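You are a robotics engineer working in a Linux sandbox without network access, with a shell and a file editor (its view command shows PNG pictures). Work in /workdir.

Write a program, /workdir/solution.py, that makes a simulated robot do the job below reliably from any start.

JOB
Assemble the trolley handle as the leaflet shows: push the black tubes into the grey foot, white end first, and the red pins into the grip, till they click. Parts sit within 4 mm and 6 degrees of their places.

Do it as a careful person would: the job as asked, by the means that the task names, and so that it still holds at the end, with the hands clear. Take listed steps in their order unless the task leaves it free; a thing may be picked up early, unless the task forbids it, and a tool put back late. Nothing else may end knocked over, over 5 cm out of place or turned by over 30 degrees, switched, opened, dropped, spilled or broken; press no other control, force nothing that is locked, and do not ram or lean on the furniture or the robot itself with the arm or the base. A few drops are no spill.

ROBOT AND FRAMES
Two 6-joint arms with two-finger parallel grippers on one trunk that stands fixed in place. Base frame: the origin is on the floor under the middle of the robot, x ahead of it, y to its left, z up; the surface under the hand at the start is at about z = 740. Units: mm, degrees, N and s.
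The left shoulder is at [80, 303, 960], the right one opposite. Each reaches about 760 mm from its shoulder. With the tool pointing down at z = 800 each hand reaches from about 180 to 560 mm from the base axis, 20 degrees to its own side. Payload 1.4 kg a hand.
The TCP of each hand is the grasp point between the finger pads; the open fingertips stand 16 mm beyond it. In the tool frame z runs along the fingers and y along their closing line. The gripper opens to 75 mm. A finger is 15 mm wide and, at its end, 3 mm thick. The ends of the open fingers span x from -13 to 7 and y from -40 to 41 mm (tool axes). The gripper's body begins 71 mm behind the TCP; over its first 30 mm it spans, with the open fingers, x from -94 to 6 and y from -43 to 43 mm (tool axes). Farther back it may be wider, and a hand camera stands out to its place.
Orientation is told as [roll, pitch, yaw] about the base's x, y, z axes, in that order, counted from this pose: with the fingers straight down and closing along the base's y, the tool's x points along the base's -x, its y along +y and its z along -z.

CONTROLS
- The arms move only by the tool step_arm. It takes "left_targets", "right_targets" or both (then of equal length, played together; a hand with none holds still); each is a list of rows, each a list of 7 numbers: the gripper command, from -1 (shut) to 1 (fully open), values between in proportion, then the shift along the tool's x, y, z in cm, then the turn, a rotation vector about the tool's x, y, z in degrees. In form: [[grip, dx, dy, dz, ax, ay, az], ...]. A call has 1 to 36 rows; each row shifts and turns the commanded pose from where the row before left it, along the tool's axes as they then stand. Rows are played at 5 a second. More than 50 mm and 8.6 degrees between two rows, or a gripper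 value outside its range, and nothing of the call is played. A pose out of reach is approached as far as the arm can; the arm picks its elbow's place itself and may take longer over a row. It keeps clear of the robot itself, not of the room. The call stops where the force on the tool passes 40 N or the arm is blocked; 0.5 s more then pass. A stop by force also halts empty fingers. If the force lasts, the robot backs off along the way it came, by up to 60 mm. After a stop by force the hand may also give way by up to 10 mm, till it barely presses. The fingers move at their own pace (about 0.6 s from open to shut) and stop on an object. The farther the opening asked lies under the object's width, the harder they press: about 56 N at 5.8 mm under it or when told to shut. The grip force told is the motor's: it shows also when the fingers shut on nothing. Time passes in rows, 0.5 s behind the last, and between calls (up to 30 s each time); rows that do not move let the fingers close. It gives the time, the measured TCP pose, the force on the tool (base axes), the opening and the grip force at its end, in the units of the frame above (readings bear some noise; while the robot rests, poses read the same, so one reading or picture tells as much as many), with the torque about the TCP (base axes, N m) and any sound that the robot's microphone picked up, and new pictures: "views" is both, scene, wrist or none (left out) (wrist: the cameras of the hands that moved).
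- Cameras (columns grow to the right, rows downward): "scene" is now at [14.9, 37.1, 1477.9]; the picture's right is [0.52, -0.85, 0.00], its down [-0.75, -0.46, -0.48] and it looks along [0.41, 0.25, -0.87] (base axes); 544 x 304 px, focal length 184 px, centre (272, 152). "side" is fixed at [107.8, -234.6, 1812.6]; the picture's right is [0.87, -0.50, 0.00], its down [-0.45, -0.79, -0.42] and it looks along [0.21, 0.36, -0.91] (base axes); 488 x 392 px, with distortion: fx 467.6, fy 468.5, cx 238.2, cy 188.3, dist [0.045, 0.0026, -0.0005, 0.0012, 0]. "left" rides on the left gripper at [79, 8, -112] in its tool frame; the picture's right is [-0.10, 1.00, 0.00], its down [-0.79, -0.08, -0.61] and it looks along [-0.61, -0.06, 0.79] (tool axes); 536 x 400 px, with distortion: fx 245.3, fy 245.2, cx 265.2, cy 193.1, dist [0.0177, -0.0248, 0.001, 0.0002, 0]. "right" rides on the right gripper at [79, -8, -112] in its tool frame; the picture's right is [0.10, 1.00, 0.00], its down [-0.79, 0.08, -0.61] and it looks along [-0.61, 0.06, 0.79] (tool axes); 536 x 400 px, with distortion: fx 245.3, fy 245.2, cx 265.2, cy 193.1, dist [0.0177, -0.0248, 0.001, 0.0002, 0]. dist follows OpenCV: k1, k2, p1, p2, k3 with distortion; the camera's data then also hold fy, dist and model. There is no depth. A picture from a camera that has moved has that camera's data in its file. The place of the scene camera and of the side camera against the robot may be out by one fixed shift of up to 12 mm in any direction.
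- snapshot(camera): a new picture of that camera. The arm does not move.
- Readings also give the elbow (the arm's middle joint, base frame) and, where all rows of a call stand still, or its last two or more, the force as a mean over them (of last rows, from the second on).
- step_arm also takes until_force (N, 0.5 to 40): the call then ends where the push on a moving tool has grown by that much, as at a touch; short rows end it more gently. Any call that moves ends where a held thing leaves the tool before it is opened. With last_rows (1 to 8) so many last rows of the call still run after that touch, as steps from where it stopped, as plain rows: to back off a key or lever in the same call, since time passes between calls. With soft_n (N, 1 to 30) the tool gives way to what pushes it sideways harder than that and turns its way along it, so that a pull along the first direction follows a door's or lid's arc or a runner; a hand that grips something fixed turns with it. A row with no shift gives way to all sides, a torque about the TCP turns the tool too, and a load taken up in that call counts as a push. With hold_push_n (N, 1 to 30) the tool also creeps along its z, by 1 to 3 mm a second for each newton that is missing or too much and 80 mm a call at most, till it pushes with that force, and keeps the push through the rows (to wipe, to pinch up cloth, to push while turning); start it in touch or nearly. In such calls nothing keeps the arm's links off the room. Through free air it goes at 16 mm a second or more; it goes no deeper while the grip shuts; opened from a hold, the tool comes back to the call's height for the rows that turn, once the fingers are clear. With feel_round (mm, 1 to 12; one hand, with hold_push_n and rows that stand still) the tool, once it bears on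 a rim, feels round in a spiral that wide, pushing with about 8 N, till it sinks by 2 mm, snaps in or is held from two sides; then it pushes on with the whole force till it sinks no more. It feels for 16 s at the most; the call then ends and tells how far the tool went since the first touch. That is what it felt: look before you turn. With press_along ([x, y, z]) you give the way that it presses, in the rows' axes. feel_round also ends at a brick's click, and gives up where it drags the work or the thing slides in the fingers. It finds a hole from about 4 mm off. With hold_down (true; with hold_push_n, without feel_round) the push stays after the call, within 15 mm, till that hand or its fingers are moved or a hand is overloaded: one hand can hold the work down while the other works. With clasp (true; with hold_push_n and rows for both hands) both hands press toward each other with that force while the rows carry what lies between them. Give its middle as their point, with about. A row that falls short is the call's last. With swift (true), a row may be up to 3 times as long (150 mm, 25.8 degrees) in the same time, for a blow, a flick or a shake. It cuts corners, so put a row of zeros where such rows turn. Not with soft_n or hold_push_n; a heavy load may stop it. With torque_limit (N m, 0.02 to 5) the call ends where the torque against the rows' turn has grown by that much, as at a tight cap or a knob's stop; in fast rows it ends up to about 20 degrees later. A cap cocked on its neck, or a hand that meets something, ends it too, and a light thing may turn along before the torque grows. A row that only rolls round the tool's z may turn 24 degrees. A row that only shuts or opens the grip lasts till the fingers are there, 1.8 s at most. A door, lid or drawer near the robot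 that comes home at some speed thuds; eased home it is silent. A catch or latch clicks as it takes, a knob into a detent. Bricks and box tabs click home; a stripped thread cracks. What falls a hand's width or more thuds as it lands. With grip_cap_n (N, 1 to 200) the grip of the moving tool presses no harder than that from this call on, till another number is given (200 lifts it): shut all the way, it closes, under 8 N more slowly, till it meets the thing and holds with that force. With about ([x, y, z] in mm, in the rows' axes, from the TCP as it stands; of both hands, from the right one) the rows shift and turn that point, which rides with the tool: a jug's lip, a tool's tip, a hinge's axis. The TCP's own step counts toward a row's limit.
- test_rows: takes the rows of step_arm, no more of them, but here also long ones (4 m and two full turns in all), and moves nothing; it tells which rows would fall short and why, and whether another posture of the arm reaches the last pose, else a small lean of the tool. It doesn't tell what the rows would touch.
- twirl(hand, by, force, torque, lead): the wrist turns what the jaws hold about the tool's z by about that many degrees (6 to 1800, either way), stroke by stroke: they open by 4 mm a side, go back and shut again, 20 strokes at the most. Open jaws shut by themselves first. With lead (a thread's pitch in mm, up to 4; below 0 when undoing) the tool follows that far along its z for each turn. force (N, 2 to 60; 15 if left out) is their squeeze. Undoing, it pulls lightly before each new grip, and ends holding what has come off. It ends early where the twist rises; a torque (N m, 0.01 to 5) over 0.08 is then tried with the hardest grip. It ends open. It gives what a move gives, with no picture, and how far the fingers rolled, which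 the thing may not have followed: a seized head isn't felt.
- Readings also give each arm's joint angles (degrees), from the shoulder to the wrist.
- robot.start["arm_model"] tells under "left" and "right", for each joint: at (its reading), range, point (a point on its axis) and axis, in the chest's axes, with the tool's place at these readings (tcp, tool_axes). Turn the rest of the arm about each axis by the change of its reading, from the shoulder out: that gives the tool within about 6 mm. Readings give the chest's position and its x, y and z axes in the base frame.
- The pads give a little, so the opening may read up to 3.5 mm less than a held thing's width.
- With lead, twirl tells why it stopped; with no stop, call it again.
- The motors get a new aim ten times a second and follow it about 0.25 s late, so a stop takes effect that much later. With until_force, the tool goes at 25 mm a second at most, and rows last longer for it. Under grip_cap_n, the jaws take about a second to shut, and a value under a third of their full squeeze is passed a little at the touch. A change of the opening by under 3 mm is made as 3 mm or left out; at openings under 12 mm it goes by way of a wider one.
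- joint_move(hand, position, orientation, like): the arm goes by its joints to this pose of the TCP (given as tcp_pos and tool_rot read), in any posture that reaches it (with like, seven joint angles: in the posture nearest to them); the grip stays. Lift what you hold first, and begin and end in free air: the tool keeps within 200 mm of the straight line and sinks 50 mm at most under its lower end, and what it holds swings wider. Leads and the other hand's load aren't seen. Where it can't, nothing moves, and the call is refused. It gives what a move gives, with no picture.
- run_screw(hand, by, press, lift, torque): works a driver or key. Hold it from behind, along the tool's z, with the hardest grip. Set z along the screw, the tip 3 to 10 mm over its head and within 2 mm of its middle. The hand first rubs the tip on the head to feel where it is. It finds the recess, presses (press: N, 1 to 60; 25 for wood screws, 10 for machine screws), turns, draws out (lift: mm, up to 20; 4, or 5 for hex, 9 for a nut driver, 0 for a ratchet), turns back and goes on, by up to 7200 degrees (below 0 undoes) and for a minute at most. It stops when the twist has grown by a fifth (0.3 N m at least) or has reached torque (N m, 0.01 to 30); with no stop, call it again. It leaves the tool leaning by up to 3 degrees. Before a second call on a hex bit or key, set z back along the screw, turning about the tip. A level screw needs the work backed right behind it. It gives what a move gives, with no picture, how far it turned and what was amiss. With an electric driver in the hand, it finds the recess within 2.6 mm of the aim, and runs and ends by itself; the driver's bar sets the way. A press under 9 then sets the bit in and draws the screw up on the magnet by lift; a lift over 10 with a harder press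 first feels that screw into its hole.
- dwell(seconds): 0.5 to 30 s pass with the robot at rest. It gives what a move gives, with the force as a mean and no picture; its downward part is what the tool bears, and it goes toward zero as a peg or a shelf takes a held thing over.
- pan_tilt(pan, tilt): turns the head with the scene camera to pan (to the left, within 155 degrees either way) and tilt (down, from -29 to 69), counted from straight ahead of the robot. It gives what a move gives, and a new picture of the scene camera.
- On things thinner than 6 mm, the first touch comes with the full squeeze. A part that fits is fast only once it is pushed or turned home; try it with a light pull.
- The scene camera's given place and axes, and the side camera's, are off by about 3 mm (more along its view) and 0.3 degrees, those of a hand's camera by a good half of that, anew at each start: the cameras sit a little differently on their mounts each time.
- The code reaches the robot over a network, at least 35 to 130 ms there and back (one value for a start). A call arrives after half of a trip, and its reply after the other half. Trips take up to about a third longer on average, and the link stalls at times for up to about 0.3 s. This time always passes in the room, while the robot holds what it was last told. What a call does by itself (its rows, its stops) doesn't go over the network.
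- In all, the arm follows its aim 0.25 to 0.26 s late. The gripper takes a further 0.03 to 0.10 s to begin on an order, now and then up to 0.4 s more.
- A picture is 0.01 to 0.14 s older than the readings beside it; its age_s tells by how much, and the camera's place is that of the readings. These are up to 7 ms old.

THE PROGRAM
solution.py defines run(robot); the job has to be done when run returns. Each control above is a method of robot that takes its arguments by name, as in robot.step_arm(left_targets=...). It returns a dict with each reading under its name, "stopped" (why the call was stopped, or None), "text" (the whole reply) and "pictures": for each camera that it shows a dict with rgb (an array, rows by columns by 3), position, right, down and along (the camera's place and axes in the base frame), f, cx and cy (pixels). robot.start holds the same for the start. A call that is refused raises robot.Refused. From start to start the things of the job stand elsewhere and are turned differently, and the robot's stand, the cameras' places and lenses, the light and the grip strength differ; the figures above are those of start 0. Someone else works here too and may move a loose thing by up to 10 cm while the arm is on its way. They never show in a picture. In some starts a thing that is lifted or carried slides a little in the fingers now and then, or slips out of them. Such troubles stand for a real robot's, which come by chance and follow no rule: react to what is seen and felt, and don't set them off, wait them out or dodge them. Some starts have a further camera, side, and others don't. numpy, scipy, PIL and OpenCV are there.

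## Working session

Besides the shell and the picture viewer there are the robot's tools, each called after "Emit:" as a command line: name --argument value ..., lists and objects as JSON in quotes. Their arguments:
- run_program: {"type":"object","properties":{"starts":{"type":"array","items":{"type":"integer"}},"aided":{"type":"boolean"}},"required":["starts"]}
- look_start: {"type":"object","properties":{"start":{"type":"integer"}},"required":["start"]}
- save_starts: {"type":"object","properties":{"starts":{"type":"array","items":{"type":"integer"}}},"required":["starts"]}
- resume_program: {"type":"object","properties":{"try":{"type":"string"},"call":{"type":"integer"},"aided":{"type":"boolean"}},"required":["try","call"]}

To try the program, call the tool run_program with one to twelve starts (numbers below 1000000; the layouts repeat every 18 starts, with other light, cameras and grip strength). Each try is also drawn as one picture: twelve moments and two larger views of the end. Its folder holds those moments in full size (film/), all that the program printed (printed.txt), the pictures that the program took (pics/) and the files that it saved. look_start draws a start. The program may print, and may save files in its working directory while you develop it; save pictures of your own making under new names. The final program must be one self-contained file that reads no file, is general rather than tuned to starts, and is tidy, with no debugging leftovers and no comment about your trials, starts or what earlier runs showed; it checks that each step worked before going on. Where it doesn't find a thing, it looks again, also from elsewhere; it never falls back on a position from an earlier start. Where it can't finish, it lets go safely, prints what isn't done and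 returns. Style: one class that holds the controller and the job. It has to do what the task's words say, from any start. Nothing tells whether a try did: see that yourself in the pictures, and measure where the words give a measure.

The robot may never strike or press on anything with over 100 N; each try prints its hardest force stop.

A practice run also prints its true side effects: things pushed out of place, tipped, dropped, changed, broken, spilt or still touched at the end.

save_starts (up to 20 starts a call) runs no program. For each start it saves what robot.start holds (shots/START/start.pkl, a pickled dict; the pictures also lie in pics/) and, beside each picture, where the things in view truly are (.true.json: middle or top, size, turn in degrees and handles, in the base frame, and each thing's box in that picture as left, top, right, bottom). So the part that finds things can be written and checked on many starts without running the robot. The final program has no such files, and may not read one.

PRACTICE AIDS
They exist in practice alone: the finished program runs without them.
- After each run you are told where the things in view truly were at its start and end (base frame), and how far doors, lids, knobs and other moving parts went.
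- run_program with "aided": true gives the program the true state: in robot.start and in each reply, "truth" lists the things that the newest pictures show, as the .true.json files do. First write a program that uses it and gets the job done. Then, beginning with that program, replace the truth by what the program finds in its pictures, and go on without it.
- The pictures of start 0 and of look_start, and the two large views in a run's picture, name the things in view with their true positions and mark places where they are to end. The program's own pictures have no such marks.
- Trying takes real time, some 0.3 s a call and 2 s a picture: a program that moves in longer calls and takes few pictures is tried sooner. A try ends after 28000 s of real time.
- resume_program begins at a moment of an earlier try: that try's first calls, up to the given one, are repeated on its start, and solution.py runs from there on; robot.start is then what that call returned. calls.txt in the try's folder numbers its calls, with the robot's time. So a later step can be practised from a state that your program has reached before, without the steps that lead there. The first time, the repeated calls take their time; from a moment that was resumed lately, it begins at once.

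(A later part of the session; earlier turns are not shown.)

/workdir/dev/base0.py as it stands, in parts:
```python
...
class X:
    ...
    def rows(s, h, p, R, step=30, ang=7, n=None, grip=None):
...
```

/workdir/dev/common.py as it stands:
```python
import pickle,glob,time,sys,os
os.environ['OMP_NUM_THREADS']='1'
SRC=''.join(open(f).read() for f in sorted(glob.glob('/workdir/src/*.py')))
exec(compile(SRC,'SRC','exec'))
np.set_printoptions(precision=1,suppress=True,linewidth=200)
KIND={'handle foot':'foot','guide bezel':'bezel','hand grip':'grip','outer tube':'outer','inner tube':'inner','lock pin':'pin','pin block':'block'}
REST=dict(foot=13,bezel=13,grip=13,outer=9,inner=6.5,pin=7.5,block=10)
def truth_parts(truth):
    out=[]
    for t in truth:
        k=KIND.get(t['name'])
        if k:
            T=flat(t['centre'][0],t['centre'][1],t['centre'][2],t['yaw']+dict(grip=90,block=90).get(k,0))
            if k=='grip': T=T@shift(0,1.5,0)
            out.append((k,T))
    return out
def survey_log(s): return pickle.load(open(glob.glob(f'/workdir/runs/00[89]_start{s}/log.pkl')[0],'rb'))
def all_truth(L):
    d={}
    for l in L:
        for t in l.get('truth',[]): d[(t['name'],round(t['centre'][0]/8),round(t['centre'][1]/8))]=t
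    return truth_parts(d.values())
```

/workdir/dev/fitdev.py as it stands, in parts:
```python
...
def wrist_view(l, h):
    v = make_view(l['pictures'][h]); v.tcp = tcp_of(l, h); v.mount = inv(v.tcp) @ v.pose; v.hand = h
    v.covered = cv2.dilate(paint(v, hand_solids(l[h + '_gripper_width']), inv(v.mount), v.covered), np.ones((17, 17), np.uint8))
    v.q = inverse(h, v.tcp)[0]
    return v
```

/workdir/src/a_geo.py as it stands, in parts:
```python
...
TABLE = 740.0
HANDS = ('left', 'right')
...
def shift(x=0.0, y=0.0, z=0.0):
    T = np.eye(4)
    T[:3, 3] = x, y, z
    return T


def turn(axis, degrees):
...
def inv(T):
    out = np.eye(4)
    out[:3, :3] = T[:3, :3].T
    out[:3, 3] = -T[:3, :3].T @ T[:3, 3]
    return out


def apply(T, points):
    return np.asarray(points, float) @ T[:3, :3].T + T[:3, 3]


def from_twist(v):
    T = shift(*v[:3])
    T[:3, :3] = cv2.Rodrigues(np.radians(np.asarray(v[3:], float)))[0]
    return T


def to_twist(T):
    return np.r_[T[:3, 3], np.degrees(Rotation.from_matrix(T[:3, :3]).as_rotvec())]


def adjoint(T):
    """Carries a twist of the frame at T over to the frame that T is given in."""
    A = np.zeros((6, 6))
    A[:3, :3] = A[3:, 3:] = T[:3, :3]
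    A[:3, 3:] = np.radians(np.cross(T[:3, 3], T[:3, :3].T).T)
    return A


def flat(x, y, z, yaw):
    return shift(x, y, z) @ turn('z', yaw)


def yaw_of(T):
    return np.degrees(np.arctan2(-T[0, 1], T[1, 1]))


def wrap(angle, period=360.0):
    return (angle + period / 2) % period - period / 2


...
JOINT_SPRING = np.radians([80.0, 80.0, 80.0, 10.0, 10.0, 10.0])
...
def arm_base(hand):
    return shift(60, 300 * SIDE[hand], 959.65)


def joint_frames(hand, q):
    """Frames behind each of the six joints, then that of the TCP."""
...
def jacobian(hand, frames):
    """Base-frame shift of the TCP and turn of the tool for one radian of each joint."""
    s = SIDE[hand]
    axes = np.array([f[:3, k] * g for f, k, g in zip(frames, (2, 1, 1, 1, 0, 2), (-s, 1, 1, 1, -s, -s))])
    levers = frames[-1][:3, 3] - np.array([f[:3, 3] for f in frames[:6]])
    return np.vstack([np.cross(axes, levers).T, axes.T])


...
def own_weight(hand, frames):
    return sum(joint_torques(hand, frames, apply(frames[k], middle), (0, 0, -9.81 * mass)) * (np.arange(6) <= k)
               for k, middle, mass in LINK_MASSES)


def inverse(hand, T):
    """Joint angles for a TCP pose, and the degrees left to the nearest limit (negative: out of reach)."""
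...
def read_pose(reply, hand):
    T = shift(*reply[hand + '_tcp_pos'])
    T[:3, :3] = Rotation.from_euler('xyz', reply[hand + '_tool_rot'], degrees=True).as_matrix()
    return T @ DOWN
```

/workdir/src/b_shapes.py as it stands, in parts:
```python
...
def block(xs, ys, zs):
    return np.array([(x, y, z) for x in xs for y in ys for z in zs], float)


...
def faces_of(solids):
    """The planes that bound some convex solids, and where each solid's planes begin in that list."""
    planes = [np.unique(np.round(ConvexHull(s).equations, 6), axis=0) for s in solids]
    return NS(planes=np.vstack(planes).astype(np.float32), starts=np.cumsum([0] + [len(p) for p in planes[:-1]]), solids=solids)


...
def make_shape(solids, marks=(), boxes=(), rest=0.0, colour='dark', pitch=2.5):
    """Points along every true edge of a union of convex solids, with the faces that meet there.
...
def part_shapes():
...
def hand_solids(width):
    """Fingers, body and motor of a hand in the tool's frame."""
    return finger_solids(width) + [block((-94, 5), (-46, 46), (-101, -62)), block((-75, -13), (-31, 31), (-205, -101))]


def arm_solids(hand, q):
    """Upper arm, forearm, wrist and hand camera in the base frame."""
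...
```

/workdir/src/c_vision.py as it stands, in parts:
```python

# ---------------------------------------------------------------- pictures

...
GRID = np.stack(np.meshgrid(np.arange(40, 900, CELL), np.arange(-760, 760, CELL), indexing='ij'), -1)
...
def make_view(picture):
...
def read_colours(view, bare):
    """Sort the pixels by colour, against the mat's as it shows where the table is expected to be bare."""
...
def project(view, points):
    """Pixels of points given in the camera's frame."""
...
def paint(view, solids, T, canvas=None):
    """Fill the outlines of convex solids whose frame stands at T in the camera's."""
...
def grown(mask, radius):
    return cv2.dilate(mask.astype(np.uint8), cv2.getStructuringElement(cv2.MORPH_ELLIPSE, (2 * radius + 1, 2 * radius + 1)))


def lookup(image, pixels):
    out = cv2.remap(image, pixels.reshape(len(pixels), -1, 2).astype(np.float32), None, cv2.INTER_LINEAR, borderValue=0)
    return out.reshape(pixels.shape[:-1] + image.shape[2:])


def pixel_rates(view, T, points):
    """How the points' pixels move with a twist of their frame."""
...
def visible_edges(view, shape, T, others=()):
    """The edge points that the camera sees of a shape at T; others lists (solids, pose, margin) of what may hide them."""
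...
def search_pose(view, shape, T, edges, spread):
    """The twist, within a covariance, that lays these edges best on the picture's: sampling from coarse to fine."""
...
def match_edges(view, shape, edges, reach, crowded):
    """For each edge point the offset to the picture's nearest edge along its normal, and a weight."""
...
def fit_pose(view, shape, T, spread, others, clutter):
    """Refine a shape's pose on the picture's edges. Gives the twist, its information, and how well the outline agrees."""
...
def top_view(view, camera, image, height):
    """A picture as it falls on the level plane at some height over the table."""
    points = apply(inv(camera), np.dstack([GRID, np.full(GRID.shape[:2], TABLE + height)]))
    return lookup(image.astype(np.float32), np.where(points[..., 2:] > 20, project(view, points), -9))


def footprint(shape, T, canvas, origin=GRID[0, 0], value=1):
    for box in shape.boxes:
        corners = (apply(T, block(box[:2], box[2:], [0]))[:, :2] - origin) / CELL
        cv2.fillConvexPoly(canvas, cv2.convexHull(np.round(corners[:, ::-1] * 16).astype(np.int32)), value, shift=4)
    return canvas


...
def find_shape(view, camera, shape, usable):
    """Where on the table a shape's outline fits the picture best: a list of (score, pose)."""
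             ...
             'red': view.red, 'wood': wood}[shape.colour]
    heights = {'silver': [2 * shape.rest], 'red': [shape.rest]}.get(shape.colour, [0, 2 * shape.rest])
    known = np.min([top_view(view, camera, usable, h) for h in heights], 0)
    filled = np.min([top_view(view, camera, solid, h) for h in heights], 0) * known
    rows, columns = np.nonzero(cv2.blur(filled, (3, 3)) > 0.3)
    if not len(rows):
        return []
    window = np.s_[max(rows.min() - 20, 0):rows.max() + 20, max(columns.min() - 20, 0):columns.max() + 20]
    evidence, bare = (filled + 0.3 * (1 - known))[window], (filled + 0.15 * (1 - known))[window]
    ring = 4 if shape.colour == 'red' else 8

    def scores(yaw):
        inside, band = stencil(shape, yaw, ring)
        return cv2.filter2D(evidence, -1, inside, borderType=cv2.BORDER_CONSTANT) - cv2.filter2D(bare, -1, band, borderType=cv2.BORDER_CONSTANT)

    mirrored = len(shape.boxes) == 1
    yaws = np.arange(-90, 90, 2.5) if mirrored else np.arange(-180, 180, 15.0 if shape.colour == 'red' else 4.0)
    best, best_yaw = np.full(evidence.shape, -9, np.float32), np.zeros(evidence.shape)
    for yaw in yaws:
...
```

```bash
cd /workdir; sed -i 's/dict(grip=90,block=90)/dict(grip=90,block=90,pin=90)/' dev/common.py
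python3 - <<'E'
s=open('/workdir/src/c_vision.py').read()
s=s.replace('''    evidence, bare = (filled + 0.3 * (1 - known))[window], (filled + 0.15 * (1 - known))[window]
    ring = 4 if shape.colour == 'red' else 8
''','''    around = filled if shape.colour != 'red' else np.maximum(filled, cv2.blur(top_view(view, camera, 1 - view.mat, 0), (25, 25)) * known - 0.25)
    evidence, bare = (filled + 0.3 * (1 - known))[window], (around + 0.15 * (1 - known))[window]
    ring = 4 if shape.colour == 'red' else 8
''')
open('/workdir/src/c_vision.py','w').write(s)
E
cat > src/d_state.py <<'E'


# ---------------------------------------------------------------- the controller and the job

PARTS = ('foot', 'outer 1', 'outer 2', 'bezel', 'inner 1', 'inner 2', 'grip', 'pin 1', 'pin 2')
THINGS = PARTS + ('block',)
JOINT_FRICTION = np.array([0.45, 0.5, 0.5, 0.45, 0.55, 0.2])
JOINT_GIVE = np.array([0.05, 0.05, 0.05, 0.5, 0.5, 0.5])
JOINT_PLAY = np.array([0.06, 0.06, 0.06, 0.12, 0.12, 0.12])
FREE = 1e3


def kind_of(name):
    return name.split()[0]


class Assembler:
    """Keeps one estimate of both arms' errors and of every part's pose, and builds the handle with it."""

    def __init__(self, robot):
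        self.robot = robot
        self.reply = robot.start
        self.shapes = part_shapes()
        self.frames, self.P = {}, np.zeros((0, 0))
        self.command = {hand: read_pose(robot.start, hand) for hand in HANDS}
        self.grip = dict.fromkeys(HANDS, 1.0)
        self.views = {}
        self.mat = self.table = self.obstacles = np.zeros(GRID.shape[:2], np.uint8)
        for hand in HANDS:
            self.add_frame(hand + ' base', None, arm_base(hand), [12, 8, 6, 0.5, 0.8, 0.5])
            arm = self.add_frame(hand, hand + ' base', np.eye(4), np.r_[1, 1, 1, 3.5, 2, 3.5, JOINT_GIVE, JOINT_PLAY])
            arm.errors, arm.q = np.r_[np.zeros(6), JOINT_GIVE, np.zeros(6)], inverse(hand, self.command[hand])[0]
            self.add_frame(hand + ' eye', hand, None, [1.5, 1.5, 1.5, 0.25, 0.25, 0.25])
        for name in THINGS:
            thing = self.add_frame(name, None, None, np.zeros(6))
            thing.shape, thing.seen, thing.missed, thing.facing = self.shapes[kind_of(name)], -1.0, -1.0, 0.0
        self.take(robot.start)

    # ---- the estimate: a tree of frames with one covariance over all their errors

    def add_frame(self, name, parent, T, sigma):
        size, count = len(self.P), len(sigma)
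        self.P = np.pad(self.P, (0, count))
        self.P[size:, size:] = np.diag(np.square(sigma))
        self.frames[name] = NS(parent=parent, T=T, slot=np.arange(size, size + count), rates=np.eye(6))
        return self.frames[name]

    def pose(self, name, within=None):
        T = np.eye(4)
        while name:
            T, name = self.frames[name].T @ T, self.frames[name].parent
        return inv(self.pose(within)) @ T if within else T

    def rates(self, name, within=None):
        """How the frame's own twist, as seen from another frame, depends on all errors."""
        J, T, link = np.zeros((6, len(self.P))), np.eye(4), name
        while link:
            frame = self.frames[link]
            J[:, frame.slot] = adjoint(inv(T)) @ frame.rates
            T, link = frame.T @ T, frame.parent
        return J - adjoint(self.pose(within, name)) @ self.rates(within) if within else J

    def spread(self, name, within=None):
        J = self.rates(name, within)
        return J @ self.P @ J.T

    def fuse(self, J, information, pull):
        gain = self.P @ J.T @ np.linalg.inv(np.eye(len(J)) + information @ J @ self.P @ J.T)
        step = gain @ pull
        self.P = self.P - gain @ information @ J @ self.P
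        self.P = (self.P + self.P.T) / 2
        for name, frame in self.frames.items():
            if name in HANDS:
                frame.errors = frame.errors + step[frame.slot]
                self.pose_arm(name)
            elif frame.T is not None:
                frame.T = frame.T @ from_twist(step[frame.slot])

    def constrain(self, name, within, T, sigma):
        information = np.diag(1 / np.square(sigma, dtype=float))
        self.fuse(self.rates(name, within), information, information @ to_twist(inv(self.pose(name, within)) @ T))

    def loosen(self, name, sigma):
        slot = self.frames[name].slot
        self.P[slot, slot] += np.square(sigma)

    def attach(self, name, parent):
        """Let a thing ride with another frame from now on."""
        frame, change = self.frames[name], np.eye(len(self.P))
        change[frame.slot] = self.rates(name, parent)
        frame.T, frame.parent = self.pose(name, parent), parent
        self.P = change @ self.P @ change.T

    def put(self, name, parent, T, sigma):
        """Forget where a thing was and set it anew."""
        frame = self.frames[name]
        frame.T, frame.parent = T, parent
        self.P[frame.slot] = self.P[:, frame.slot] = 0
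        self.loosen(name, sigma)

    def lay(self, name, T, shift_sigma, turn_sigma):
        shape = self.frames[name].shape
        give = (0.3, 2.5, 0.1) if shape.colour == 'red' else (0.15, 0.1, 0.2)
        self.put(name, None, flat(T[0, 3], T[1, 3], TABLE + shape.rest, yaw_of(T)), [shift_sigma, shift_sigma, *give, turn_sigma])

    def pose_arm(self, hand):
        arm = self.frames[hand]
        offset, give, play = arm.errors.reshape(3, 6)
        arm.true_q = arm.q + offset + give * arm.load + play
        frames = joint_frames(hand, arm.true_q)
        J, back = jacobian(hand, frames), frames[-1][:3, :3].T
        J = np.vstack([np.radians(back @ J[:3]), back @ J[3:]])
        arm.T, arm.rates = inv(arm_base(hand)) @ frames[-1], np.hstack([J, J * arm.load, J])

    def take(self, reply):
        """Bring the estimate up to a reply of the robot."""
        self.reply = reply
        for hand in HANDS:
            arm, read = self.frames[hand], read_pose(reply, hand)
            q = inverse(hand, read)[0]
            kept = np.exp(-np.linalg.norm(q - arm.q) / 20)
            play = arm.slot[12:]
            arm.errors[12:] *= kept
            self.P[play] *= kept
            self.P[:, play] *= kept
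            self.P[play, play] += (1 - kept ** 2) * JOINT_PLAY ** 2
            arm.q, arm.lead, arm.width = q, inverse(hand, self.command[hand])[0] - q, reply[hand + '_gripper_width']
            arm.load = own_weight(hand, joint_frames(hand, q)) - JOINT_SPRING * (arm.lead - np.clip(arm.lead, -JOINT_FRICTION, JOINT_FRICTION))
            self.pose_arm(hand)
            if self.frames[hand + ' eye'].T is None and hand in reply['pictures']:
                self.frames[hand + ' eye'].T = inv(read) @ make_view(reply['pictures'][hand]).pose

    def known(self):
        return [name for name in THINGS if self.frames[name].T is not None]

    def root(self, name):
        while self.frames[name].parent in THINGS:
            name = self.frames[name].parent
        return name

    def members(self, name):
        return [other for other in self.known() if self.root(other) == self.root(name)]

    def holder(self, name):
        return self.frames[self.root(name)].parent

    def loose(self, name):
        return self.frames[name].T is None or self.frames[name].parent is None and len(self.members(name)) == 1
E
cat > src/e_see.py <<'E'

    # ---- seeing

    def robot_solids(self, own=None):
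        """The robot as (solids, pose, margin); the arm that carries the camera is not in its view."""
        solids = [(faces_of([BASE_PLATE]), np.eye(4), 10.0)]
        for hand in HANDS:
            arm = self.frames[hand]
            solids.append((faces_of(hand_solids(arm.width)), self.pose(hand), 1.5 if hand == own else 3.0))
            if hand != own:
                solids.append((faces_of(arm_solids(hand, arm.true_q)), self.pose(hand + ' base') @ inv(arm_base(hand)), 5.0))
        return solids

    def prepare(self, camera_name):
        view = make_view(self.reply['pictures'][camera_name])
        view.hand = camera_name if camera_name in HANDS else None
        view.robot, view.clock = self.robot_solids(view.hand), self.reply['clock']
        back = inv(self.camera(view))
        view.covered = np.zeros(view.rgb.shape[:2], np.uint8)
        for body, T, _ in view.robot:
            paint(view, body.solids, back @ T, view.covered)
        patch = block((280, 560), (-300, 200), [TABLE])
        if self.table.any():
            hull = GRID[tuple(cv2.convexHull(cv2.findNonZero(self.table))[:, 0, ::-1].T)]
            patch = np.c_[hull, np.full(len(hull), TABLE)]
        read_colours(view, (paint(view, [patch], back) > 0) & (view.covered == 0))
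        self.views[camera_name] = view
        return view

    def camera(self, view):
        return self.pose(view.hand + ' eye') if view.hand else view.pose

    def painted(self, view, names):
        canvas, back = view.covered.copy(), inv(self.camera(view))
        for name in names:
            paint(view, self.frames[name].shape.bulk.solids, back @ self.pose(name), canvas)
        return canvas

    def in_the_way(self, view, but=()):
        back = inv(self.camera(view))
        things = [(self.frames[name].shape.bulk, self.pose(name), 0.7) for name in self.known() if name not in but]
        return [(body, back @ T, margin) for body, T, margin in view.robot + things]

    def align_camera(self, view, names):
        """Lay several things on the picture as one, where each alone could be taken for its neighbour."""
        eye, clouds = view.hand + ' eye', []
        anchor = min(names, key=lambda name: np.linalg.norm(self.pose(name, eye)[:3, 3]))
        T = self.pose(anchor, eye)
        for name in names:
            edges = visible_edges(view, self.frames[name].shape, self.pose(name, eye), self.in_the_way(view, [name]))
            if edges is not None:
                clouds.append((apply(self.pose(name, anchor), edges.point), edges.normal, edges.border, edges.length))
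        if not clouds:
            return
        edges = NS(**dict(zip(('point', 'normal', 'border', 'length'), map(np.concatenate, zip(*clouds)))))
        across = np.einsum('nk,nkj->nj', edges.normal, pixel_rates(view, T, edges.point))
        spread = self.spread(anchor, eye) + 0.01 * np.eye(6)
        if edges.length.sum() > 150 and np.einsum('ni,ij,nj->n', across, spread, across).mean() > 9:
            twist = search_pose(view, self.shapes['foot'], T, edges, 1.5 * spread)
            information = across.T @ (across * edges.length[:, None]) / edges.length.sum() / 3
            self.fuse(self.rates(anchor, eye), information, information @ twist)

    def fit(self, view, name, T=None, doubt=np.zeros(6)):
        eye = view.hand + ' eye'
        spread = 2 * self.spread(name, eye) + np.diag(np.square([0.1, 0.1, 0.1, 0.03, 0.03, 0.03]) + np.square(doubt))
        clutter = grown(self.painted(view, [other for other in self.known() if other != name]), 2)
        return fit_pose(view, self.frames[name].shape, self.pose(name, eye) if T is None else T, spread, self.in_the_way(view, [name]), clutter)

    def measure(self, view, name):
        """Fit one thing to a hand's picture and take the result in. Tells whether it agreed, or None where too little shows."""
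        thing, fit = self.frames[name], self.fit(view, name)
        if fit is None or fit.seen < (25 if thing.shape.colour == 'red' else 70):
            return None
        if fit.agreement < 0.8:
            thing.missed = view.clock
            return False
        floor = np.diag(np.square([0.2, 0.2, 0.2, 0.1, 0.2, 0.1]))
        soften = np.linalg.inv(4 * np.eye(6) + fit.information @ floor)
        self.fuse(self.rates(name, view.hand + ' eye'), soften @ fit.information, soften @ fit.pull)
        thing.seen = view.clock
        if self.loose(name) and thing.facing < 3:
            self.check_facing(view, name, fit)
        return True

    def check_facing(self, view, name, fit):
        """Weigh whether a nearly symmetric part lies as thought or turned end for end."""
        thing = self.frames[name]
        T = self.pose(name, view.hand + ' eye') if view.hand else inv(view.pose) @ self.pose(name)
        if kind_of(name) == 'outer':
            for end in (1, -1):
                pixels = project(view, apply(T, block([0], end * np.arange(106, 114.0), [9])))
                if lookup((view.covered == 0).astype(np.float32), pixels).min() > 0.9:
                    thing.facing += end * np.clip(6 * (lookup(view.light, pixels).max() + 0.1), -1, 1) * (2 if view.hand else 0.5)
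        elif kind_of(name) in ('foot', 'bezel') and fit:
            rival = self.fit(view, name, T @ turn('z', 180), [1, 2, 0, 0, 0, 0.5])
            thing.facing += (fit.support - rival.support) * fit.length / 30 if rival else 0
        if thing.facing < -0.2:
            thing.facing = -thing.facing
            self.lay(name, self.pose(name) @ turn('z', 180), 3 if view.hand else 6, 2)

    def study(self, hand, first=()):
        """Take in all that the newest picture of a hand shows."""
        view = self.prepare(hand)
        eye = hand + ' eye'
        near = sorted((np.linalg.norm(self.pose(name, eye)[:3, 3]), name) for name in self.known())
        near = [name for distance, name in near if distance < 520 and name not in first]
        groups = {}
        for name in list(first) + near:
            if kind_of(name) != 'pin':
                groups.setdefault(None if self.loose(name) else self.root(name), []).append(name)
        for names in groups.values():
            if len(names) > 1:
                self.align_camera(view, names)
        for name in sorted(list(first) + near, key=lambda name: kind_of(name) == 'pin'):
            if self.measure(view, name) is False and self.loose(name):
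                self.refind(view, name)
        return view

    def usable(self, view, names):
        """The pixels in which the named things are to be sought: on the table, and not explained by anything else."""
        back = inv(self.camera(view))
        hull = GRID[tuple(cv2.convexHull(cv2.findNonZero(self.table))[:, 0, ::-1].T)]
        off_table = paint(view, [np.c_[hull, np.full(len(hull), TABLE)]], back) == 0
        others = [name for name in self.known() if name not in names and self.frames[name].seen >= self.frames[name].missed]
        return grown(off_table | self.painted(view, others), 4 if view.hand else 1) == 0

    def refind(self, view, name):
        """Seek a loose thing anywhere in a hand's picture; keep its old pose unless the new one is borne out."""
        thing = self.frames[name]
        before = {key: (frame.T, frame.parent) for key, frame in self.frames.items()}, self.P.copy(), thing.facing
        for score, T in find_shape(view, self.camera(view), thing.shape, self.usable(view, [name]))[:2]:
            if score < 0.5:
                break
            if thing.T is not None and len(thing.shape.boxes) == 1 and T[:3, 1] @ thing.T[:3, 1] < 0:
                T = T @ turn('z', 180)
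            self.lay(name, T, 4, 10 if thing.shape.colour == 'red' else 2)
            thing.facing = 0.0
            if self.measure(view, name):
                return True
            (thing.T, thing.parent), self.P, thing.facing = before[0][name], before[1].copy(), before[2]
        return False

    def note_mat(self, view):
        """Add what a picture shows of the mat to the known extent of the table."""
        bare = (view.mat > 0.8) & (np.abs(view.warmth) < 0.3) & (view.covered == 0)
        bare = top_view(view, self.camera(view), cv2.erode(bare.astype(np.uint8), np.ones((3, 3))), 0) > 0.9
        if view.hand:
            bare &= np.linalg.norm(GRID - self.camera(view)[:2, 3], axis=2) < 350
        bare = cv2.morphologyEx(bare.astype(np.uint8), cv2.MORPH_OPEN, np.ones((7, 7)))
        _, labels, stats, _ = cv2.connectedComponentsWithStats(grown(self.mat | bare, 10))
        self.mat = (self.mat | bare) & (labels == 1 + stats[1:, cv2.CC_STAT_AREA].argmax())
        self.table = cv2.fillConvexPoly(np.zeros_like(self.mat), cv2.convexHull(cv2.findNonZero(self.mat)), 1)

    def read_scene(self, names):
        """Set the named things where the head's picture shows them."""
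        view = self.prepare('scene')
        self.note_mat(view)
        usable, found = self.usable(view, names), []
        for kind in {kind_of(name) for name in names}:
            least = 0.2 if kind == 'pin' else 0.52
            found += [(score, kind, T) for score, T in find_shape(view, view.pose, self.shapes[kind], usable) if score > least]
        taken, names = np.zeros_like(self.table), list(names)
        for _, kind, T in sorted(found, key=lambda item: -item[0]):
            area = footprint(self.shapes[kind], T, np.zeros_like(taken))
            name = next((name for name in names if kind_of(name) == kind), None)
            if name and (area & taken).sum() < 0.2 * area.sum():
                names.remove(name)
                taken |= area
                self.lay(name, T, 6, 12 if kind == 'pin' else 2)
                self.frames[name].facing, self.frames[name].seen, self.frames[name].missed = 0.0, -1.0, -1.0
                self.check_facing(view, name, None)
        if not self.obstacles.any():
            strange = top_view(view, view.pose, (view.mat < 0.3) & (grown(self.painted(view, self.known()), 3) == 0), 0) > 0.9
            inner = cv2.erode(self.table, np.ones((5, 5)))
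            self.obstacles = cv2.morphologyEx((strange & inner).astype(np.uint8), cv2.MORPH_OPEN, np.ones((11, 11)))
E
cat >> dev/common.py <<'E'
def compare(a,tr,show=True):
    """Estimated poses against the truth after the best planar fit."""
    pairs=[]
    for n in a.known():
        T=a.pose(n); c=[TT for k,TT in tr if k==kind_of(n)]
        if c: pairs.append((n,T,min(c,key=lambda TT:np.linalg.norm(TT[:2,3]-T[:2,3]))))
    good=[p for p in pairs if a.frames[p[0]].seen>=0] or pairs
    A=np.array([p[1][:2,3] for p in good]);B=np.array([p[2][:2,3] for p in good]); ca,cb=A.mean(0),B.mean(0)
    z=((B-cb)@[1,1j]*np.conj((A-ca)@[1,1j])).sum(); G=flat(*cb,0,np.degrees(np.angle(z)))@shift(*-ca,0)
    o=f'gauge {(cb-ca).round(0)} {np.degrees(np.angle(z)):.1f} |'
    for n,T,TT in pairs:
        e=to_twist(inv(TT)@G@T); yw=wrap(yaw_of(G@T)-yaw_of(TT),180 if kind_of(n) in('inner','block') else 360)
        o+=f" {n[:2]}{'' if a.frames[n].seen>=0 else '?'}{'!' if a.frames[n].missed>a.frames[n].seen else ''} {np.linalg.norm(e[:2]):.1f}/{yw:.0f}"
    return o+' missing '+str([n for n in THINGS if n not in a.known()])*(len(a.known())<10)
def overlay(a,view,scale=2,gamma=0.7,names=None):
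    im=cv2.resize((255*(view.rgb[...,::-1]/255)**gamma).astype(np.uint8),None,fx=scale,fy=scale,interpolation=cv2.INTER_CUBIC)
    for n in names or a.known():
        e=visible_edges(view,a.frames[n].shape,inv(a.camera(view))@a.pose(n),a.in_the_way(view,[n]))
        if e is None: continue
        ok=a.frames[n].seen==view.clock
        for u,b in zip(e.pixel,e.border): cv2.circle(im,tuple((((u+0.5)*scale-0.5)*8).astype(int)),5,((0,255,255) if b else (0,160,0)) if ok else (0,0,255),-1,cv2.LINE_AA,3)
    return im[::-1,::-1] if view.hand else im
E
cat > tmp/t3.py <<'E'
exec(open('/workdir/dev/common.py').read())
res={}
for s in map(int,sys.argv[1:]):
    L=survey_log(s); tr=all_truth(L); t0=time.time()
    a=Assembler(NS(start=L[0])); ims=[]
    for l in L[1:]:
        a.command=dict(l['cmd']); a.take(l)
        if l['tag']=='scene': a.read_scene(THINGS); print(s,compare(a,tr))
        elif l['pictures']:
            v=a.study(l['hand'])
            if any(a.frames[n].seen==v.clock for n in a.known()):
                a.note_mat(v)
                for n in THINGS:
                    if n not in a.known(): a.refind(v,n)
            ims.append(overlay(a,v,1))
    print('  ',compare(a,tr),round(time.time()-t0),[round(a.frames[n].facing,1) for n in PARTS[:4]])
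    while len(ims)<8: ims.append(ims[0]*0)
    ims.append(cv2.resize(np.dstack([a.table*90,a.mat*90,a.obstacles*255]).astype(np.uint8)[::-1,::-1],(536,400)))
    cv2.imwrite(f'/workdir/tmp/s{s:02d}.png',np.vstack([np.hstack(ims[i:i+3]) for i in (0,3,6)]))
    pickle.dump({h:(a.frames[h].errors,to_twist(inv(arm_base(h))@a.frames[h+' base'].T)) for h in HANDS},open(f'/workdir/tmp/cal{s:02d}.pkl','wb'))
E
(python3 tmp/t3.py 0 1 2 3 4 5 6 7 8 > tmp/o1 2>&1 & python3 tmp/t3.py 9 10 11 12 13 14 15 16 17 > tmp/o2 2>&1; wait); cat tmp/o1 tmp/o2
```

```text
0 gauge [ 1. -6.] -0.1 | fo? 1.6/2 ou? 2.2/-2 ou? 0.9/1 be? 4.0/-1 in? 1.5/-1 in? 0.8/-2 gr? 0.5/-1 pi? 2.7/-0 pi? 2.6/-11 bl? 3.8/-0 missing 
   gauge [ 0. -7.] 0.0 | fo 1.2/0 ou 0.6/0 ou 0.5/1 be 1.3/1 in 0.1/0 in 0.6/-0 gr 0.4/0 pi 0.3/-0 pi 1.6/-2 bl 1.1/-0 missing  13 [np.float64(10.4), np.float32(5.0), np.float32(5.0), np.float64(6.1)]
1 gauge [-4.  4.] 0.1 | fo? 0.8/0 ou? 2.0/-0 ou? 3.1/-0 be? 3.3/-2 in? 1.4/0 in? 0.4/-1 gr? 0.9/-1 pi? 1.3/3 pi? 3.5/-7 bl? 4.3/0 missing 
   gauge [-3.  4.] 0.2 | fo 0.8/-0 ou 0.6/-0 ou 0.6/-0 be 0.4/-0 in 0.6/-0 in 0.2/-0 gr 0.4/-0 pi 1.4/0 pi 1.9/-1 bl 0.4/-0 missing  12 [np.float64(12.6), np.float32(5.0), np.float32(5.0), np.float64(5.2)]
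2 gauge [-9. -4.] 0.2 | fo? 3.9/-2 ou? 2.7/-0 ou? 4.7/1 be? 8.4/0 in? 1.4/-0 in? 2.5/-1 gr? 4.6/0 pi? 3.8/6 pi? 2.1/-6 bl? 6.5/0 missing 
   gauge [-8. -3.] 0.2 | fo 0.5/-0 ou 0.6/0 ou 0.5/-1 be 0.1/0 in 0.2/-0 in 1.5/0 gr 0.3/-0 pi 0.6/0 pi 1.8/-1 bl 0.3/0 missing  10 [np.float64(3.8), np.float32(5.0), np.float32(3.0), np.float64(8.8)]
3 gauge [-4.  2.] -0.1 | fo? 0.6/1 ou? 0.3/-1 ou? 1.7/1 be? 1.9/-1 in? 4.2/-1 in? 1.4/1 gr? 2.4/-2 pi? 0.8/4 pi? 1.6/-7 bl? 0.7/-0 missing 
   gauge [-3.  1.] -0.1 | fo 0.1/0 ou 0.9/0 ou 1.2/-0 be 1.3/0 in 1.3/-0 in 0.8/-0 gr 1.0/-1 pi 0.5/4 pi 0.3/-3 bl 1.7/-0 missing  12 [np.float64(3.2), np.float32(5.0), np.float32(5.0), np.float64(12.6)]
4 gauge [-10.  -2.] -0.1 | fo? 2.9/-0 ou? 3.1/1 ou? 2.4/0 be? 7.6/1 in? 1.3/0 in? 3.3/0 gr? 4.7/-0 pi? 5.2/-2 pi? 3.8/-5 bl? 4.4/-0 missing 
   gauge [-9. -2.] -0.1 | fo 0.4/0 ou 0.3/0 ou 0.7/1 be 0.6/-0 in 0.5/-0 in 0.1/-0 gr 0.1/0 pi 1.1/-1 pi 2.2/-2 bl 0.2/0 missing  9 [np.float64(6.0), np.float32(5.0), np.float32(5.0), np.float64(3.7)]
5 gauge [-8.  6.] 0.0 | fo? 1.0/-2 ou? 2.5/0 ou? 1.1/-0 be? 1.6/-1 in? 0.8/0 in? 0.1/-1 gr? 2.6/0 pi? 1.0/4 pi? 1.5/5 bl? 2.2/0 missing 
   gauge [-7.  5.] 0.1 | fo 0.4/-0 ou 0.4/-0 ou 0.7/-0 be 0.4/0 in 0.2/-0 in 0.2/-0 gr 0.8/-0 pi 0.7/-1 pi 1.1/4 bl 0.4/0 missing  12 [np.float64(4.1), np.float32(5.0), np.float32(5.0), np.float64(7.0)]
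6 gauge [1. 7.] -0.3 | fo? 0.9/-1 ou? 2.0/1 ou? 1.2/1 be? 1.9/-0 in? 1.0/0 in? 1.9/-0 gr? 1.9/-0 pi? 1.3/4 pi? 1.8/13 bl? 3.2/-0 missing 
   gauge [2. 6.] -0.0 | fo 0.7/-0 ou 0.7/0 ou 0.3/1 be 0.5/-0 in 0.2/0 in 0.2/-0 gr 0.4/0 pi 0.7/-0 pi 0.6/1 bl 0.3/-0 missing  9 [np.float64(5.5), np.float32(5.0), np.float32(5.0), np.float64(3.0)]
7 gauge [-4.  9.] -0.0 | fo? 2.2/-0 ou? 1.5/-2 be? 2.5/2 in? 1.5/0 gr? 0.9/1 pi? 1.1/-4 pi? 1.9/3 bl? 1.3/-0 missing ['outer 2', 'inner 2']
   gauge [-37. -25.] -2.4 | fo 41.6/-2 ou 38.9/-3 ou 35.7/-3 be 40.1/-2 in 50.5/-2 in! 420.4/1 gr 49.7/-2 pi 53.8/-2 pi 58.5/-3 bl 57.9/-2 missing  15 [np.float64(4.0), np.float32(4.5), np.float32(2.0), np.float64(5.9)]
8 gauge [-2.  1.] 0.4 | fo? 1.8/0 ou? 0.4/0 ou? 0.7/-1 be? 1.0/-1 in? 1.8/0 in? 1.1/-2 gr? 0.8/1 pi? 0.5/-7 pi? 1.8/5 bl? 0.4/0 missing 
   gauge [-1.  1.] 0.4 | fo 0.3/-0 ou 0.1/0 ou 0.3/0 be 0.3/0 in 0.2/0 in 0.5/-0 gr 0.4/-0 pi 0.8/0 pi 1.8/-2 bl 0.3/0 missing  12 [np.float64(7.4), np.float32(5.0), np.float32(5.0), np.float64(8.9)]
9 gauge [-4.  1.] -0.3 | fo? 0.7/2 ou? 1.4/-1 ou? 1.4/0 be? 2.7/1 in? 0.7/-1 in? 0.9/-0 gr? 2.4/1 pi? 1.3/1 pi? 2.8/15 bl? 2.3/-0 missing 
   gauge [-3.  0.] -0.4 | fo 0.4/0 ou 0.6/-0 ou 0.5/-0 be 0.3/-0 in 0.4/0 in 0.6/0 gr 1.0/0 pi 2.0/-1 pi 2.1/4 bl 1.0/-0 missing  11 [np.float64(3.4), np.float32(5.0), np.float32(5.0), np.float64(19.4)]
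10 gauge [-1. -7.] -0.1 | fo? 1.4/2 ou? 3.3/-1 be? 6.0/1 in? 1.0/-0 gr? 0.8/-2 pi? 2.8/-5 pi? 2.0/7 bl? 4.3/-0 missing ['outer 2', 'inner 2']
   gauge [-1. -7.] 0.1 | fo 0.3/0 ou 0.4/0 ou 0.5/-0 be 0.4/0 in 0.6/0 gr 0.3/-0 pi 0.5/-1 pi 0.4/1 bl 0.3/-0 missing ['inner 2'] 17 [np.float64(6.1), np.float32(4.8), np.float32(2.0), np.float64(8.9)]
11 gauge [0. 0.] 0.2 | fo? 0.7/1 ou? 1.5/1 ou? 0.8/-0 be? 1.3/0 in? 0.4/0 in? 1.0/-0 gr? 0.2/1 pi? 0.3/-5 pi? 0.9/8 bl? 2.6/0 missing 
   gauge [1. 1.] -0.0 | fo 0.4/-0 ou 0.2/0 ou 0.6/-0 be 0.4/0 in 0.7/-0 in 2.9/0 gr 0.5/0 pi 1.6/-1 pi 0.7/1 bl 1.1/-0 missing  12 [np.float64(6.8), np.float32(5.0), np.float32(5.0), np.float64(14.7)]
12 gauge [-9.  4.] -0.5 | fo? 1.5/2 ou? 1.6/1 ou? 0.9/-1 be? 3.0/-1 in? 2.2/0 in? 1.7/-0 gr? 2.6/3 pi? 4.1/-7 pi? 2.5/5 bl? 3.1/-0 missing 
   gauge [-8.  3.] -0.3 | fo 0.1/0 ou 0.0/1 ou 0.9/0 be 0.2/0 in 0.3/0 in 0.6/0 gr 0.3/-0 pi 0.9/-1 pi 1.9/4 bl 0.4/0 missing  12 [np.float64(8.0), np.float32(5.0), np.float32(5.0), np.float64(8.9)]
13 gauge [-7. -7.] 0.3 | fo? 7.7/-1 ou? 4.1/0 ou? 3.7/1 be? 11.8/0 in? 1.3/-1 in? 4.0/-0 gr? 3.5/1 pi? 7.4/-10 pi? 2.4/-4 bl? 7.5/0 missing 
   gauge [-7. -7.] 0.3 | fo 0.5/0 ou 1.3/0 ou 1.0/-0 be 1.7/-1 in 0.8/0 in 1.6/0 gr 0.9/0 pi 1.7/-0 pi 0.3/2 bl 0.8/0 missing  12 [np.float64(5.1), np.float32(5.0), np.float32(5.0), np.float64(10.0)]
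14 gauge [-1.  0.] -0.1 | fo? 0.5/-2 ou? 0.9/-2 ou? 1.7/-1 be? 1.1/-1 in? 0.4/-1 in? 2.0/0 gr? 1.8/-1 pi? 1.2/4 pi? 0.5/-11 bl? 1.9/-0 missing 
   gauge [-1.  0.] 0.1 | fo 0.6/0 ou 0.5/-0 ou 0.3/0 be 0.7/-180 in 0.3/-0 in 0.1/-0 gr 0.9/-1 pi 0.6/1 pi 1.0/-4 bl 0.1/0 missing  12 [np.float64(14.0), np.float32(5.0), np.float32(5.0), np.float64(0.7)]
15 gauge [-13.  -2.] -0.1 | fo? 3.8/-0 ou? 3.7/-1 ou? 4.2/0 be? 6.1/2 in? 1.5/-2 in? 1.9/-0 gr? 1.2/1 pi? 5.2/-1 pi? 5.1/7 bl? 4.0/-0 missing 
   gauge [-12.  -2.] -0.0 | fo 0.6/0 ou 0.6/-0 ou 0.6/0 be 0.2/0 in 0.5/0 in 0.6/0 gr 0.6/-0 pi 0.4/0 pi 0.5/-2 bl 0.9/0 missing  12 [np.float64(4.3), np.float32(5.0), np.float32(5.0), np.float64(6.2)]
16 gauge [-7. -3.] -0.1 | fo? 3.5/-1 ou? 3.7/0 ou? 3.6/0 be? 3.7/2 in? 1.7/-1 in? 1.7/0 gr? 0.7/1 pi? 5.0/-7 pi? 5.1/-4 bl? 3.3/-0 missing 
   gauge [-7. -3.] -0.2 | fo 0.4/0 ou 0.5/0 ou 0.4/-1 be 0.6/0 in 0.3/0 in 2.4/-0 gr 0.6/-0 pi 0.9/-2 pi 1.6/4 bl 1.2/-0 missing  12 [np.float64(5.5), np.float32(5.0), np.float32(3.0), np.float64(17.3)]
17 gauge [-2.  2.] 0.1 | fo? 1.4/-2 ou? 2.9/-1 ou? 2.5/0 be? 2.7/0 in? 2.6/2 in? 4.1/1 gr? 4.7/2 pi? 0.2/-1 pi? 1.0/-5 missing ['block']
   gauge [-1.  3.] 0.2 | fo 0.9/-1 ou 1.2/-0 ou 0.6/-0 be? 3.6/0 in 1.2/0 in 0.5/-0 gr 2.3/-0 pi 0.4/1 pi 1.9/2 missing ['block'] 9 [np.float64(7.1), np.float32(5.0), np.float32(3.0), 0.0]
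```

View /workdir/tmp/s07.png

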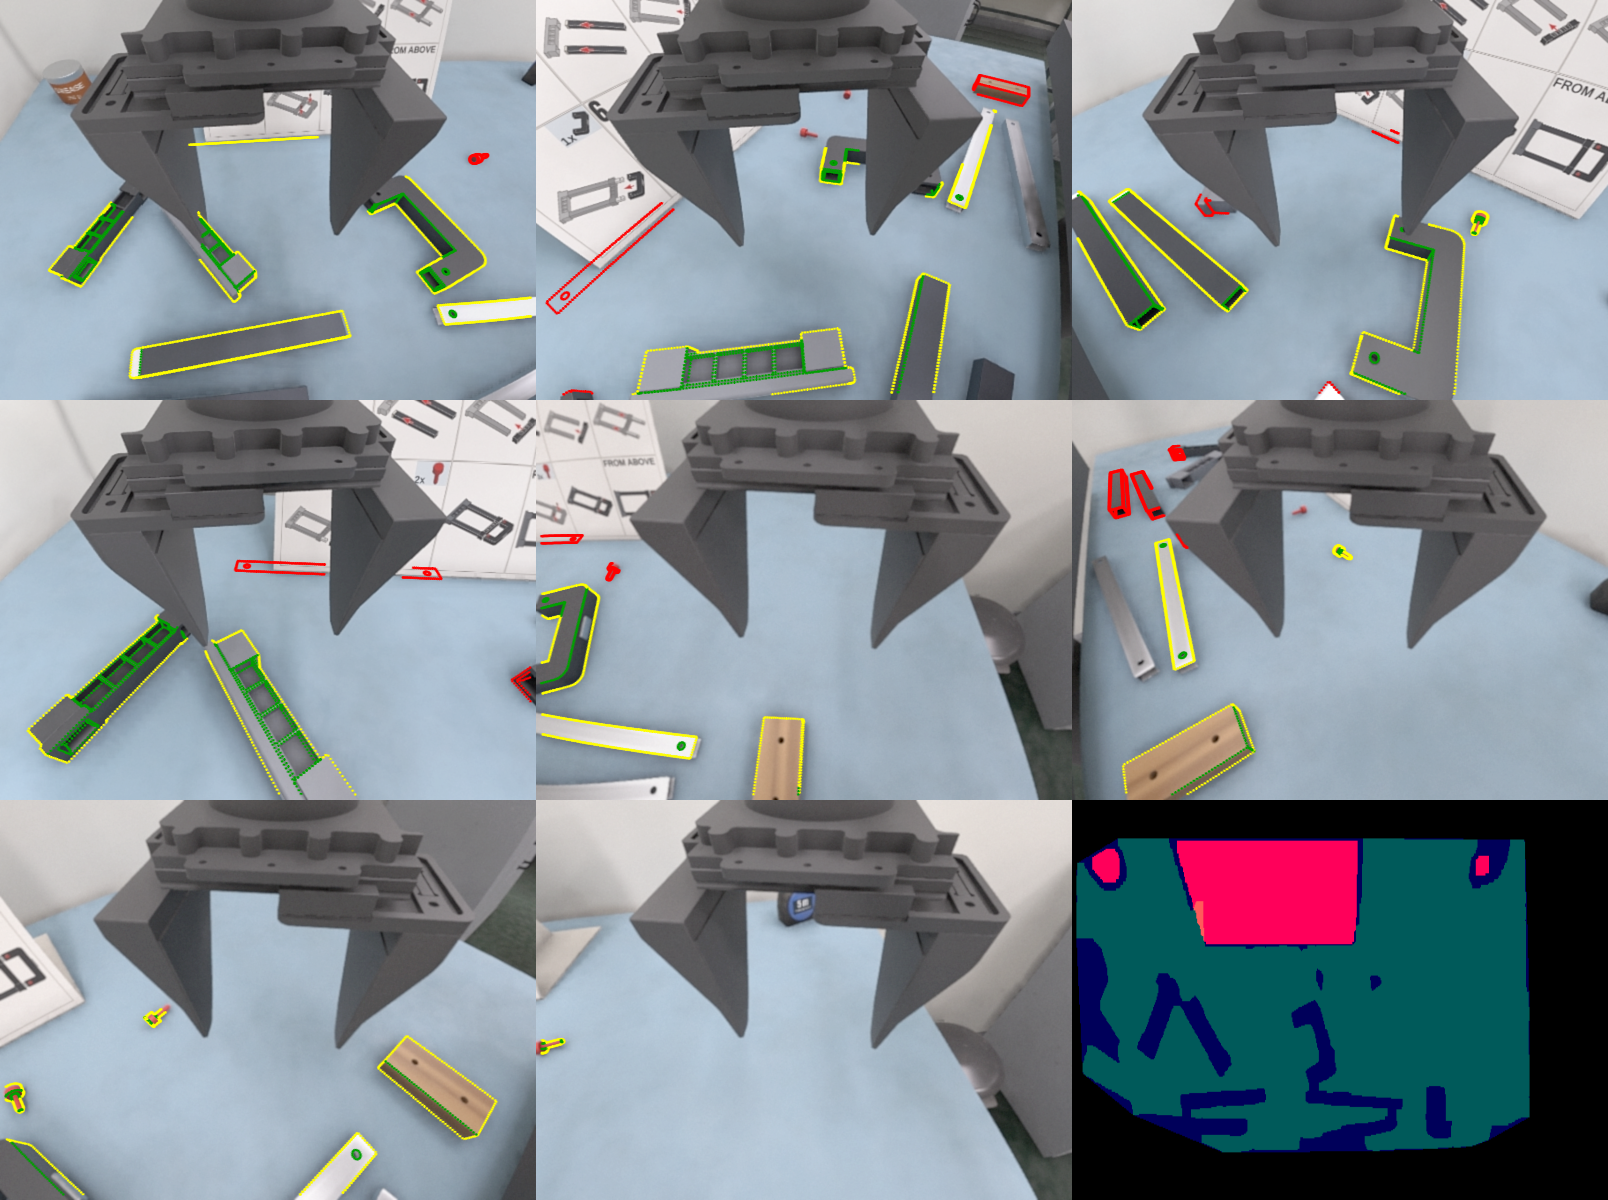

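```bash
cd /workdir; python3 - <<'E'
import pickle,numpy as np
np.set_printoptions(precision=2,suppress=True,linewidth=200)
for h in ('left','right'):
    A=np.array([np.r_[pickle.load(open(f'tmp/cal{s:02d}.pkl','rb'))[h][0][:12],pickle.load(open(f'tmp/cal{s:02d}.pkl','rb'))[h][1]] for s in range(18)])
    print(h,'\nmean',A.mean(0),'\nstd ',A.std(0),'\nmax ',abs(A).max(0))
E
```

```text
left 
mean [-0.02 -0.36  0.51 -0.44 -0.22  0.09  0.05  0.06  0.06  0.63  0.5   0.49  5.49  0.59 -1.42  0.06 -0.89  0.01] 
std  [ 0.32  0.3   0.3   2.09  1.06  2.19  0.    0.02  0.    0.09  0.    0.07 10.15  3.81  1.75  0.18  0.25  0.08] 
max  [ 0.59  1.32  1.11  5.53  3.22  5.81  0.05  0.09  0.07  0.88  0.5   0.64 23.33  7.31  4.65  0.43  1.39  0.15]
right 
mean [-0.13 -0.31  0.68  0.26 -0.4  -0.88  0.05  0.06  0.06  0.64  0.5   0.47  8.96  0.06 -0.18 -0.03 -0.86 -0.03] 
std  [0.28 0.39 0.26 1.67 1.46 2.01 0.   0.01 0.   0.07 0.   0.09 8.86 5.66 1.49 0.12 0.27 0.07] 
max  [ 0.71  1.45  1.15  3.62  2.84  4.14  0.05  0.08  0.07  0.75  0.5   0.7  31.23 11.55  5.14  0.23  1.27  0.18]
```

```bash
cd /workdir; cat > tmp/t4.py <<'E'
exec(open('/workdir/dev/common.py').read())
from scipy.optimize import least_squares
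# fit a frustum to the mean look of the open fingers
def solid(p,s):
    zt,xn,xf0,xf1,t0,t1,dy,xn1=p
    return np.vstack([block((xn,xf0),(s*(37.5+dy),s*(37.5+dy+t0)),[zt]),block((xn1,xf1),(s*(37.5+dy),s*(37.5+dy+t1)),[-9])])
def shape(p):
    sh=make_shape([solid(p,-1),solid(p,1)],pitch=1.0); k=sh.point[:,2]>-7
    for a in ('point','along','faces','length','drawn','smooth','hollow'): setattr(sh,a,getattr(sh,a)[k])
    return sh
V=[]
for s in range(18):
    L=survey_log(s)
    for h in HANDS:
        best=None
        for l in L:
            if l['tag']=='view' and h in l['pictures']:
                v=make_view(l['pictures'][h]); v.T=inv(v.pose)@read_pose(l,h); read_colours(v,np.ones(v.rgb.shape[:2],bool)&(np.arange(400)<200)[:,None])
                u=project(v,apply(v.T,block([0],(-55,-25,25,55),(-5,10,24)))); q=lookup(v.mat,u).mean()
                if best is None or q>best[0]: best=(q,v,l[h+'_gripper_width'])
        if best[0]>0.7: V.append(best[1]); V[-1].h=h
print(len(V))
p=np.array([16,5.5,-5,-24,3,9,0,5.5]); S=np.diag(np.square([1.5,1.5,1.5,.25,.25,.25]))
for it in range(5):
    sh=shape(p); rows=[]; tw=[]; ag=[]
    for v in V:
        A=adjoint(inv(v.T)); f=fit_pose(v,sh,v.T,A@S@A.T*(2 if it else 4),[],np.zeros((400,536),np.uint8)); v.t=f.twist; tw.append(f.twist); ag.append(f.agreement)
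        T=v.T@from_twist(f.twist); e=visible_edges(v,sh,T); off,w=match_edges(v,sh,e,2.5,np.zeros(len(e.point),bool)); k=e.border&(w>0)
        tgt=e.pixel+e.normal*off[:,None]
        # express each point in the frustum's own coordinates
        P=e.point[k]; s=np.sign(P[:,1]); a=(p[0]-P[:,2])/(p[0]+9); xn=p[1]+(p[7]-p[1])*a; xf=p[2]+(p[3]-p[2])*a; t=p[4]+(p[5]-p[4])*a
        rows.append((v,s,a,(P[:,0]-xn)/(xf-xn),(abs(P[:,1])-37.5-p[6])/t,tgt[k],e.normal[k],np.sqrt(w[k])))
    def res(x):
        q=x[:8]; o=[(q-[16,5.5,-5,-24,3,9,0,5.5])/[.3,1,2,3,1,2,.5,1]]
        for i,(v,s,a,b,c,tgt,n,w) in enumerate(rows):
            xn=q[1]+(q[7]-q[1])*a; xf=q[2]+(q[3]-q[2])*a; t=q[4]+(q[5]-q[4])*a
            P=np.c_[xn+b*(xf-xn),s*(37.5+q[6]+c*t),q[0]-a*(q[0]+9)]; m=x[8+6*i:14+6*i]
            o+=[((project(v,apply(from_twist(m)@v.T,P))-tgt)*n).sum(1)*w,m/np.sqrt(np.diag(S))]
        return np.concatenate(o)
    r=least_squares(res,np.r_[p,np.zeros(6*len(V))],loss='soft_l1',f_scale=.5,max_nfev=6); p=r.x[:8]; M=r.x[8:].reshape(-1,6)
    print(np.round(p,2).tolist(),'mean',M.mean(0).round(2).tolist(),'std',M.std(0).round(2).tolist(),'agree',np.round([min(ag),np.mean(ag)],2).tolist())
ims=[]
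for v in V[:3]:
    im=cv2.resize(v.rgb[...,::-1].astype(np.uint8),None,fx=6,fy=6,interpolation=cv2.INTER_CUBIC); e=visible_edges(v,sh,v.T@from_twist(v.t))
    for u,b in zip(e.pixel,e.border): cv2.circle(im,tuple((((u+0.5)*6-0.5)*8).astype(int)),8,(0,255,255) if b else (0,160,0),-1,cv2.LINE_AA,3)
    ims.append(im[6*140:6*205,6*165:6*370])
cv2.imwrite('/workdir/tmp/a.png',np.vstack(ims))
E
python3 tmp/t4.py
```

```text
35
[15.56, 5.53, -5.08, -24.22, 3.26, 8.18, -0.2, 4.77] mean [-0.02, 0.03, 0.01, -0.06, -0.05, -0.0] std [0.25, 0.19, 0.14, 0.45, 0.69, 0.03] agree [0.89, 0.99]
[15.3, 5.48, -5.17, -24.41, 3.29, 8.18, -0.28, 4.85] mean [-0.02, 0.01, 0.0, -0.01, -0.05, 0.0] std [0.22, 0.19, 0.16, 0.45, 0.6, 0.03] agree [0.8, 0.99]
[15.17, 5.53, -5.22, -24.54, 3.28, 8.12, -0.29, 4.89] mean [-0.02, 0.0, 0.0, -0.0, -0.05, 0.0] std [0.22, 0.19, 0.16, 0.45, 0.6, 0.02] agree [0.79, 0.99]
[15.09, 5.57, -5.26, -24.65, 3.25, 8.07, -0.29, 4.93] mean [-0.02, 0.0, 0.0, 0.0, -0.05, 0.0] std [0.23, 0.19, 0.16, 0.45, 0.6, 0.02] agree [0.8, 0.99]
[15.03, 5.61, -5.3, -24.74, 3.22, 8.03, -0.29, 4.98] mean [-0.02, -0.0, 0.0, 0.0, -0.05, 0.0] std [0.23, 0.19, 0.16, 0.45, 0.61, 0.02] agree [0.8, 0.99]
```

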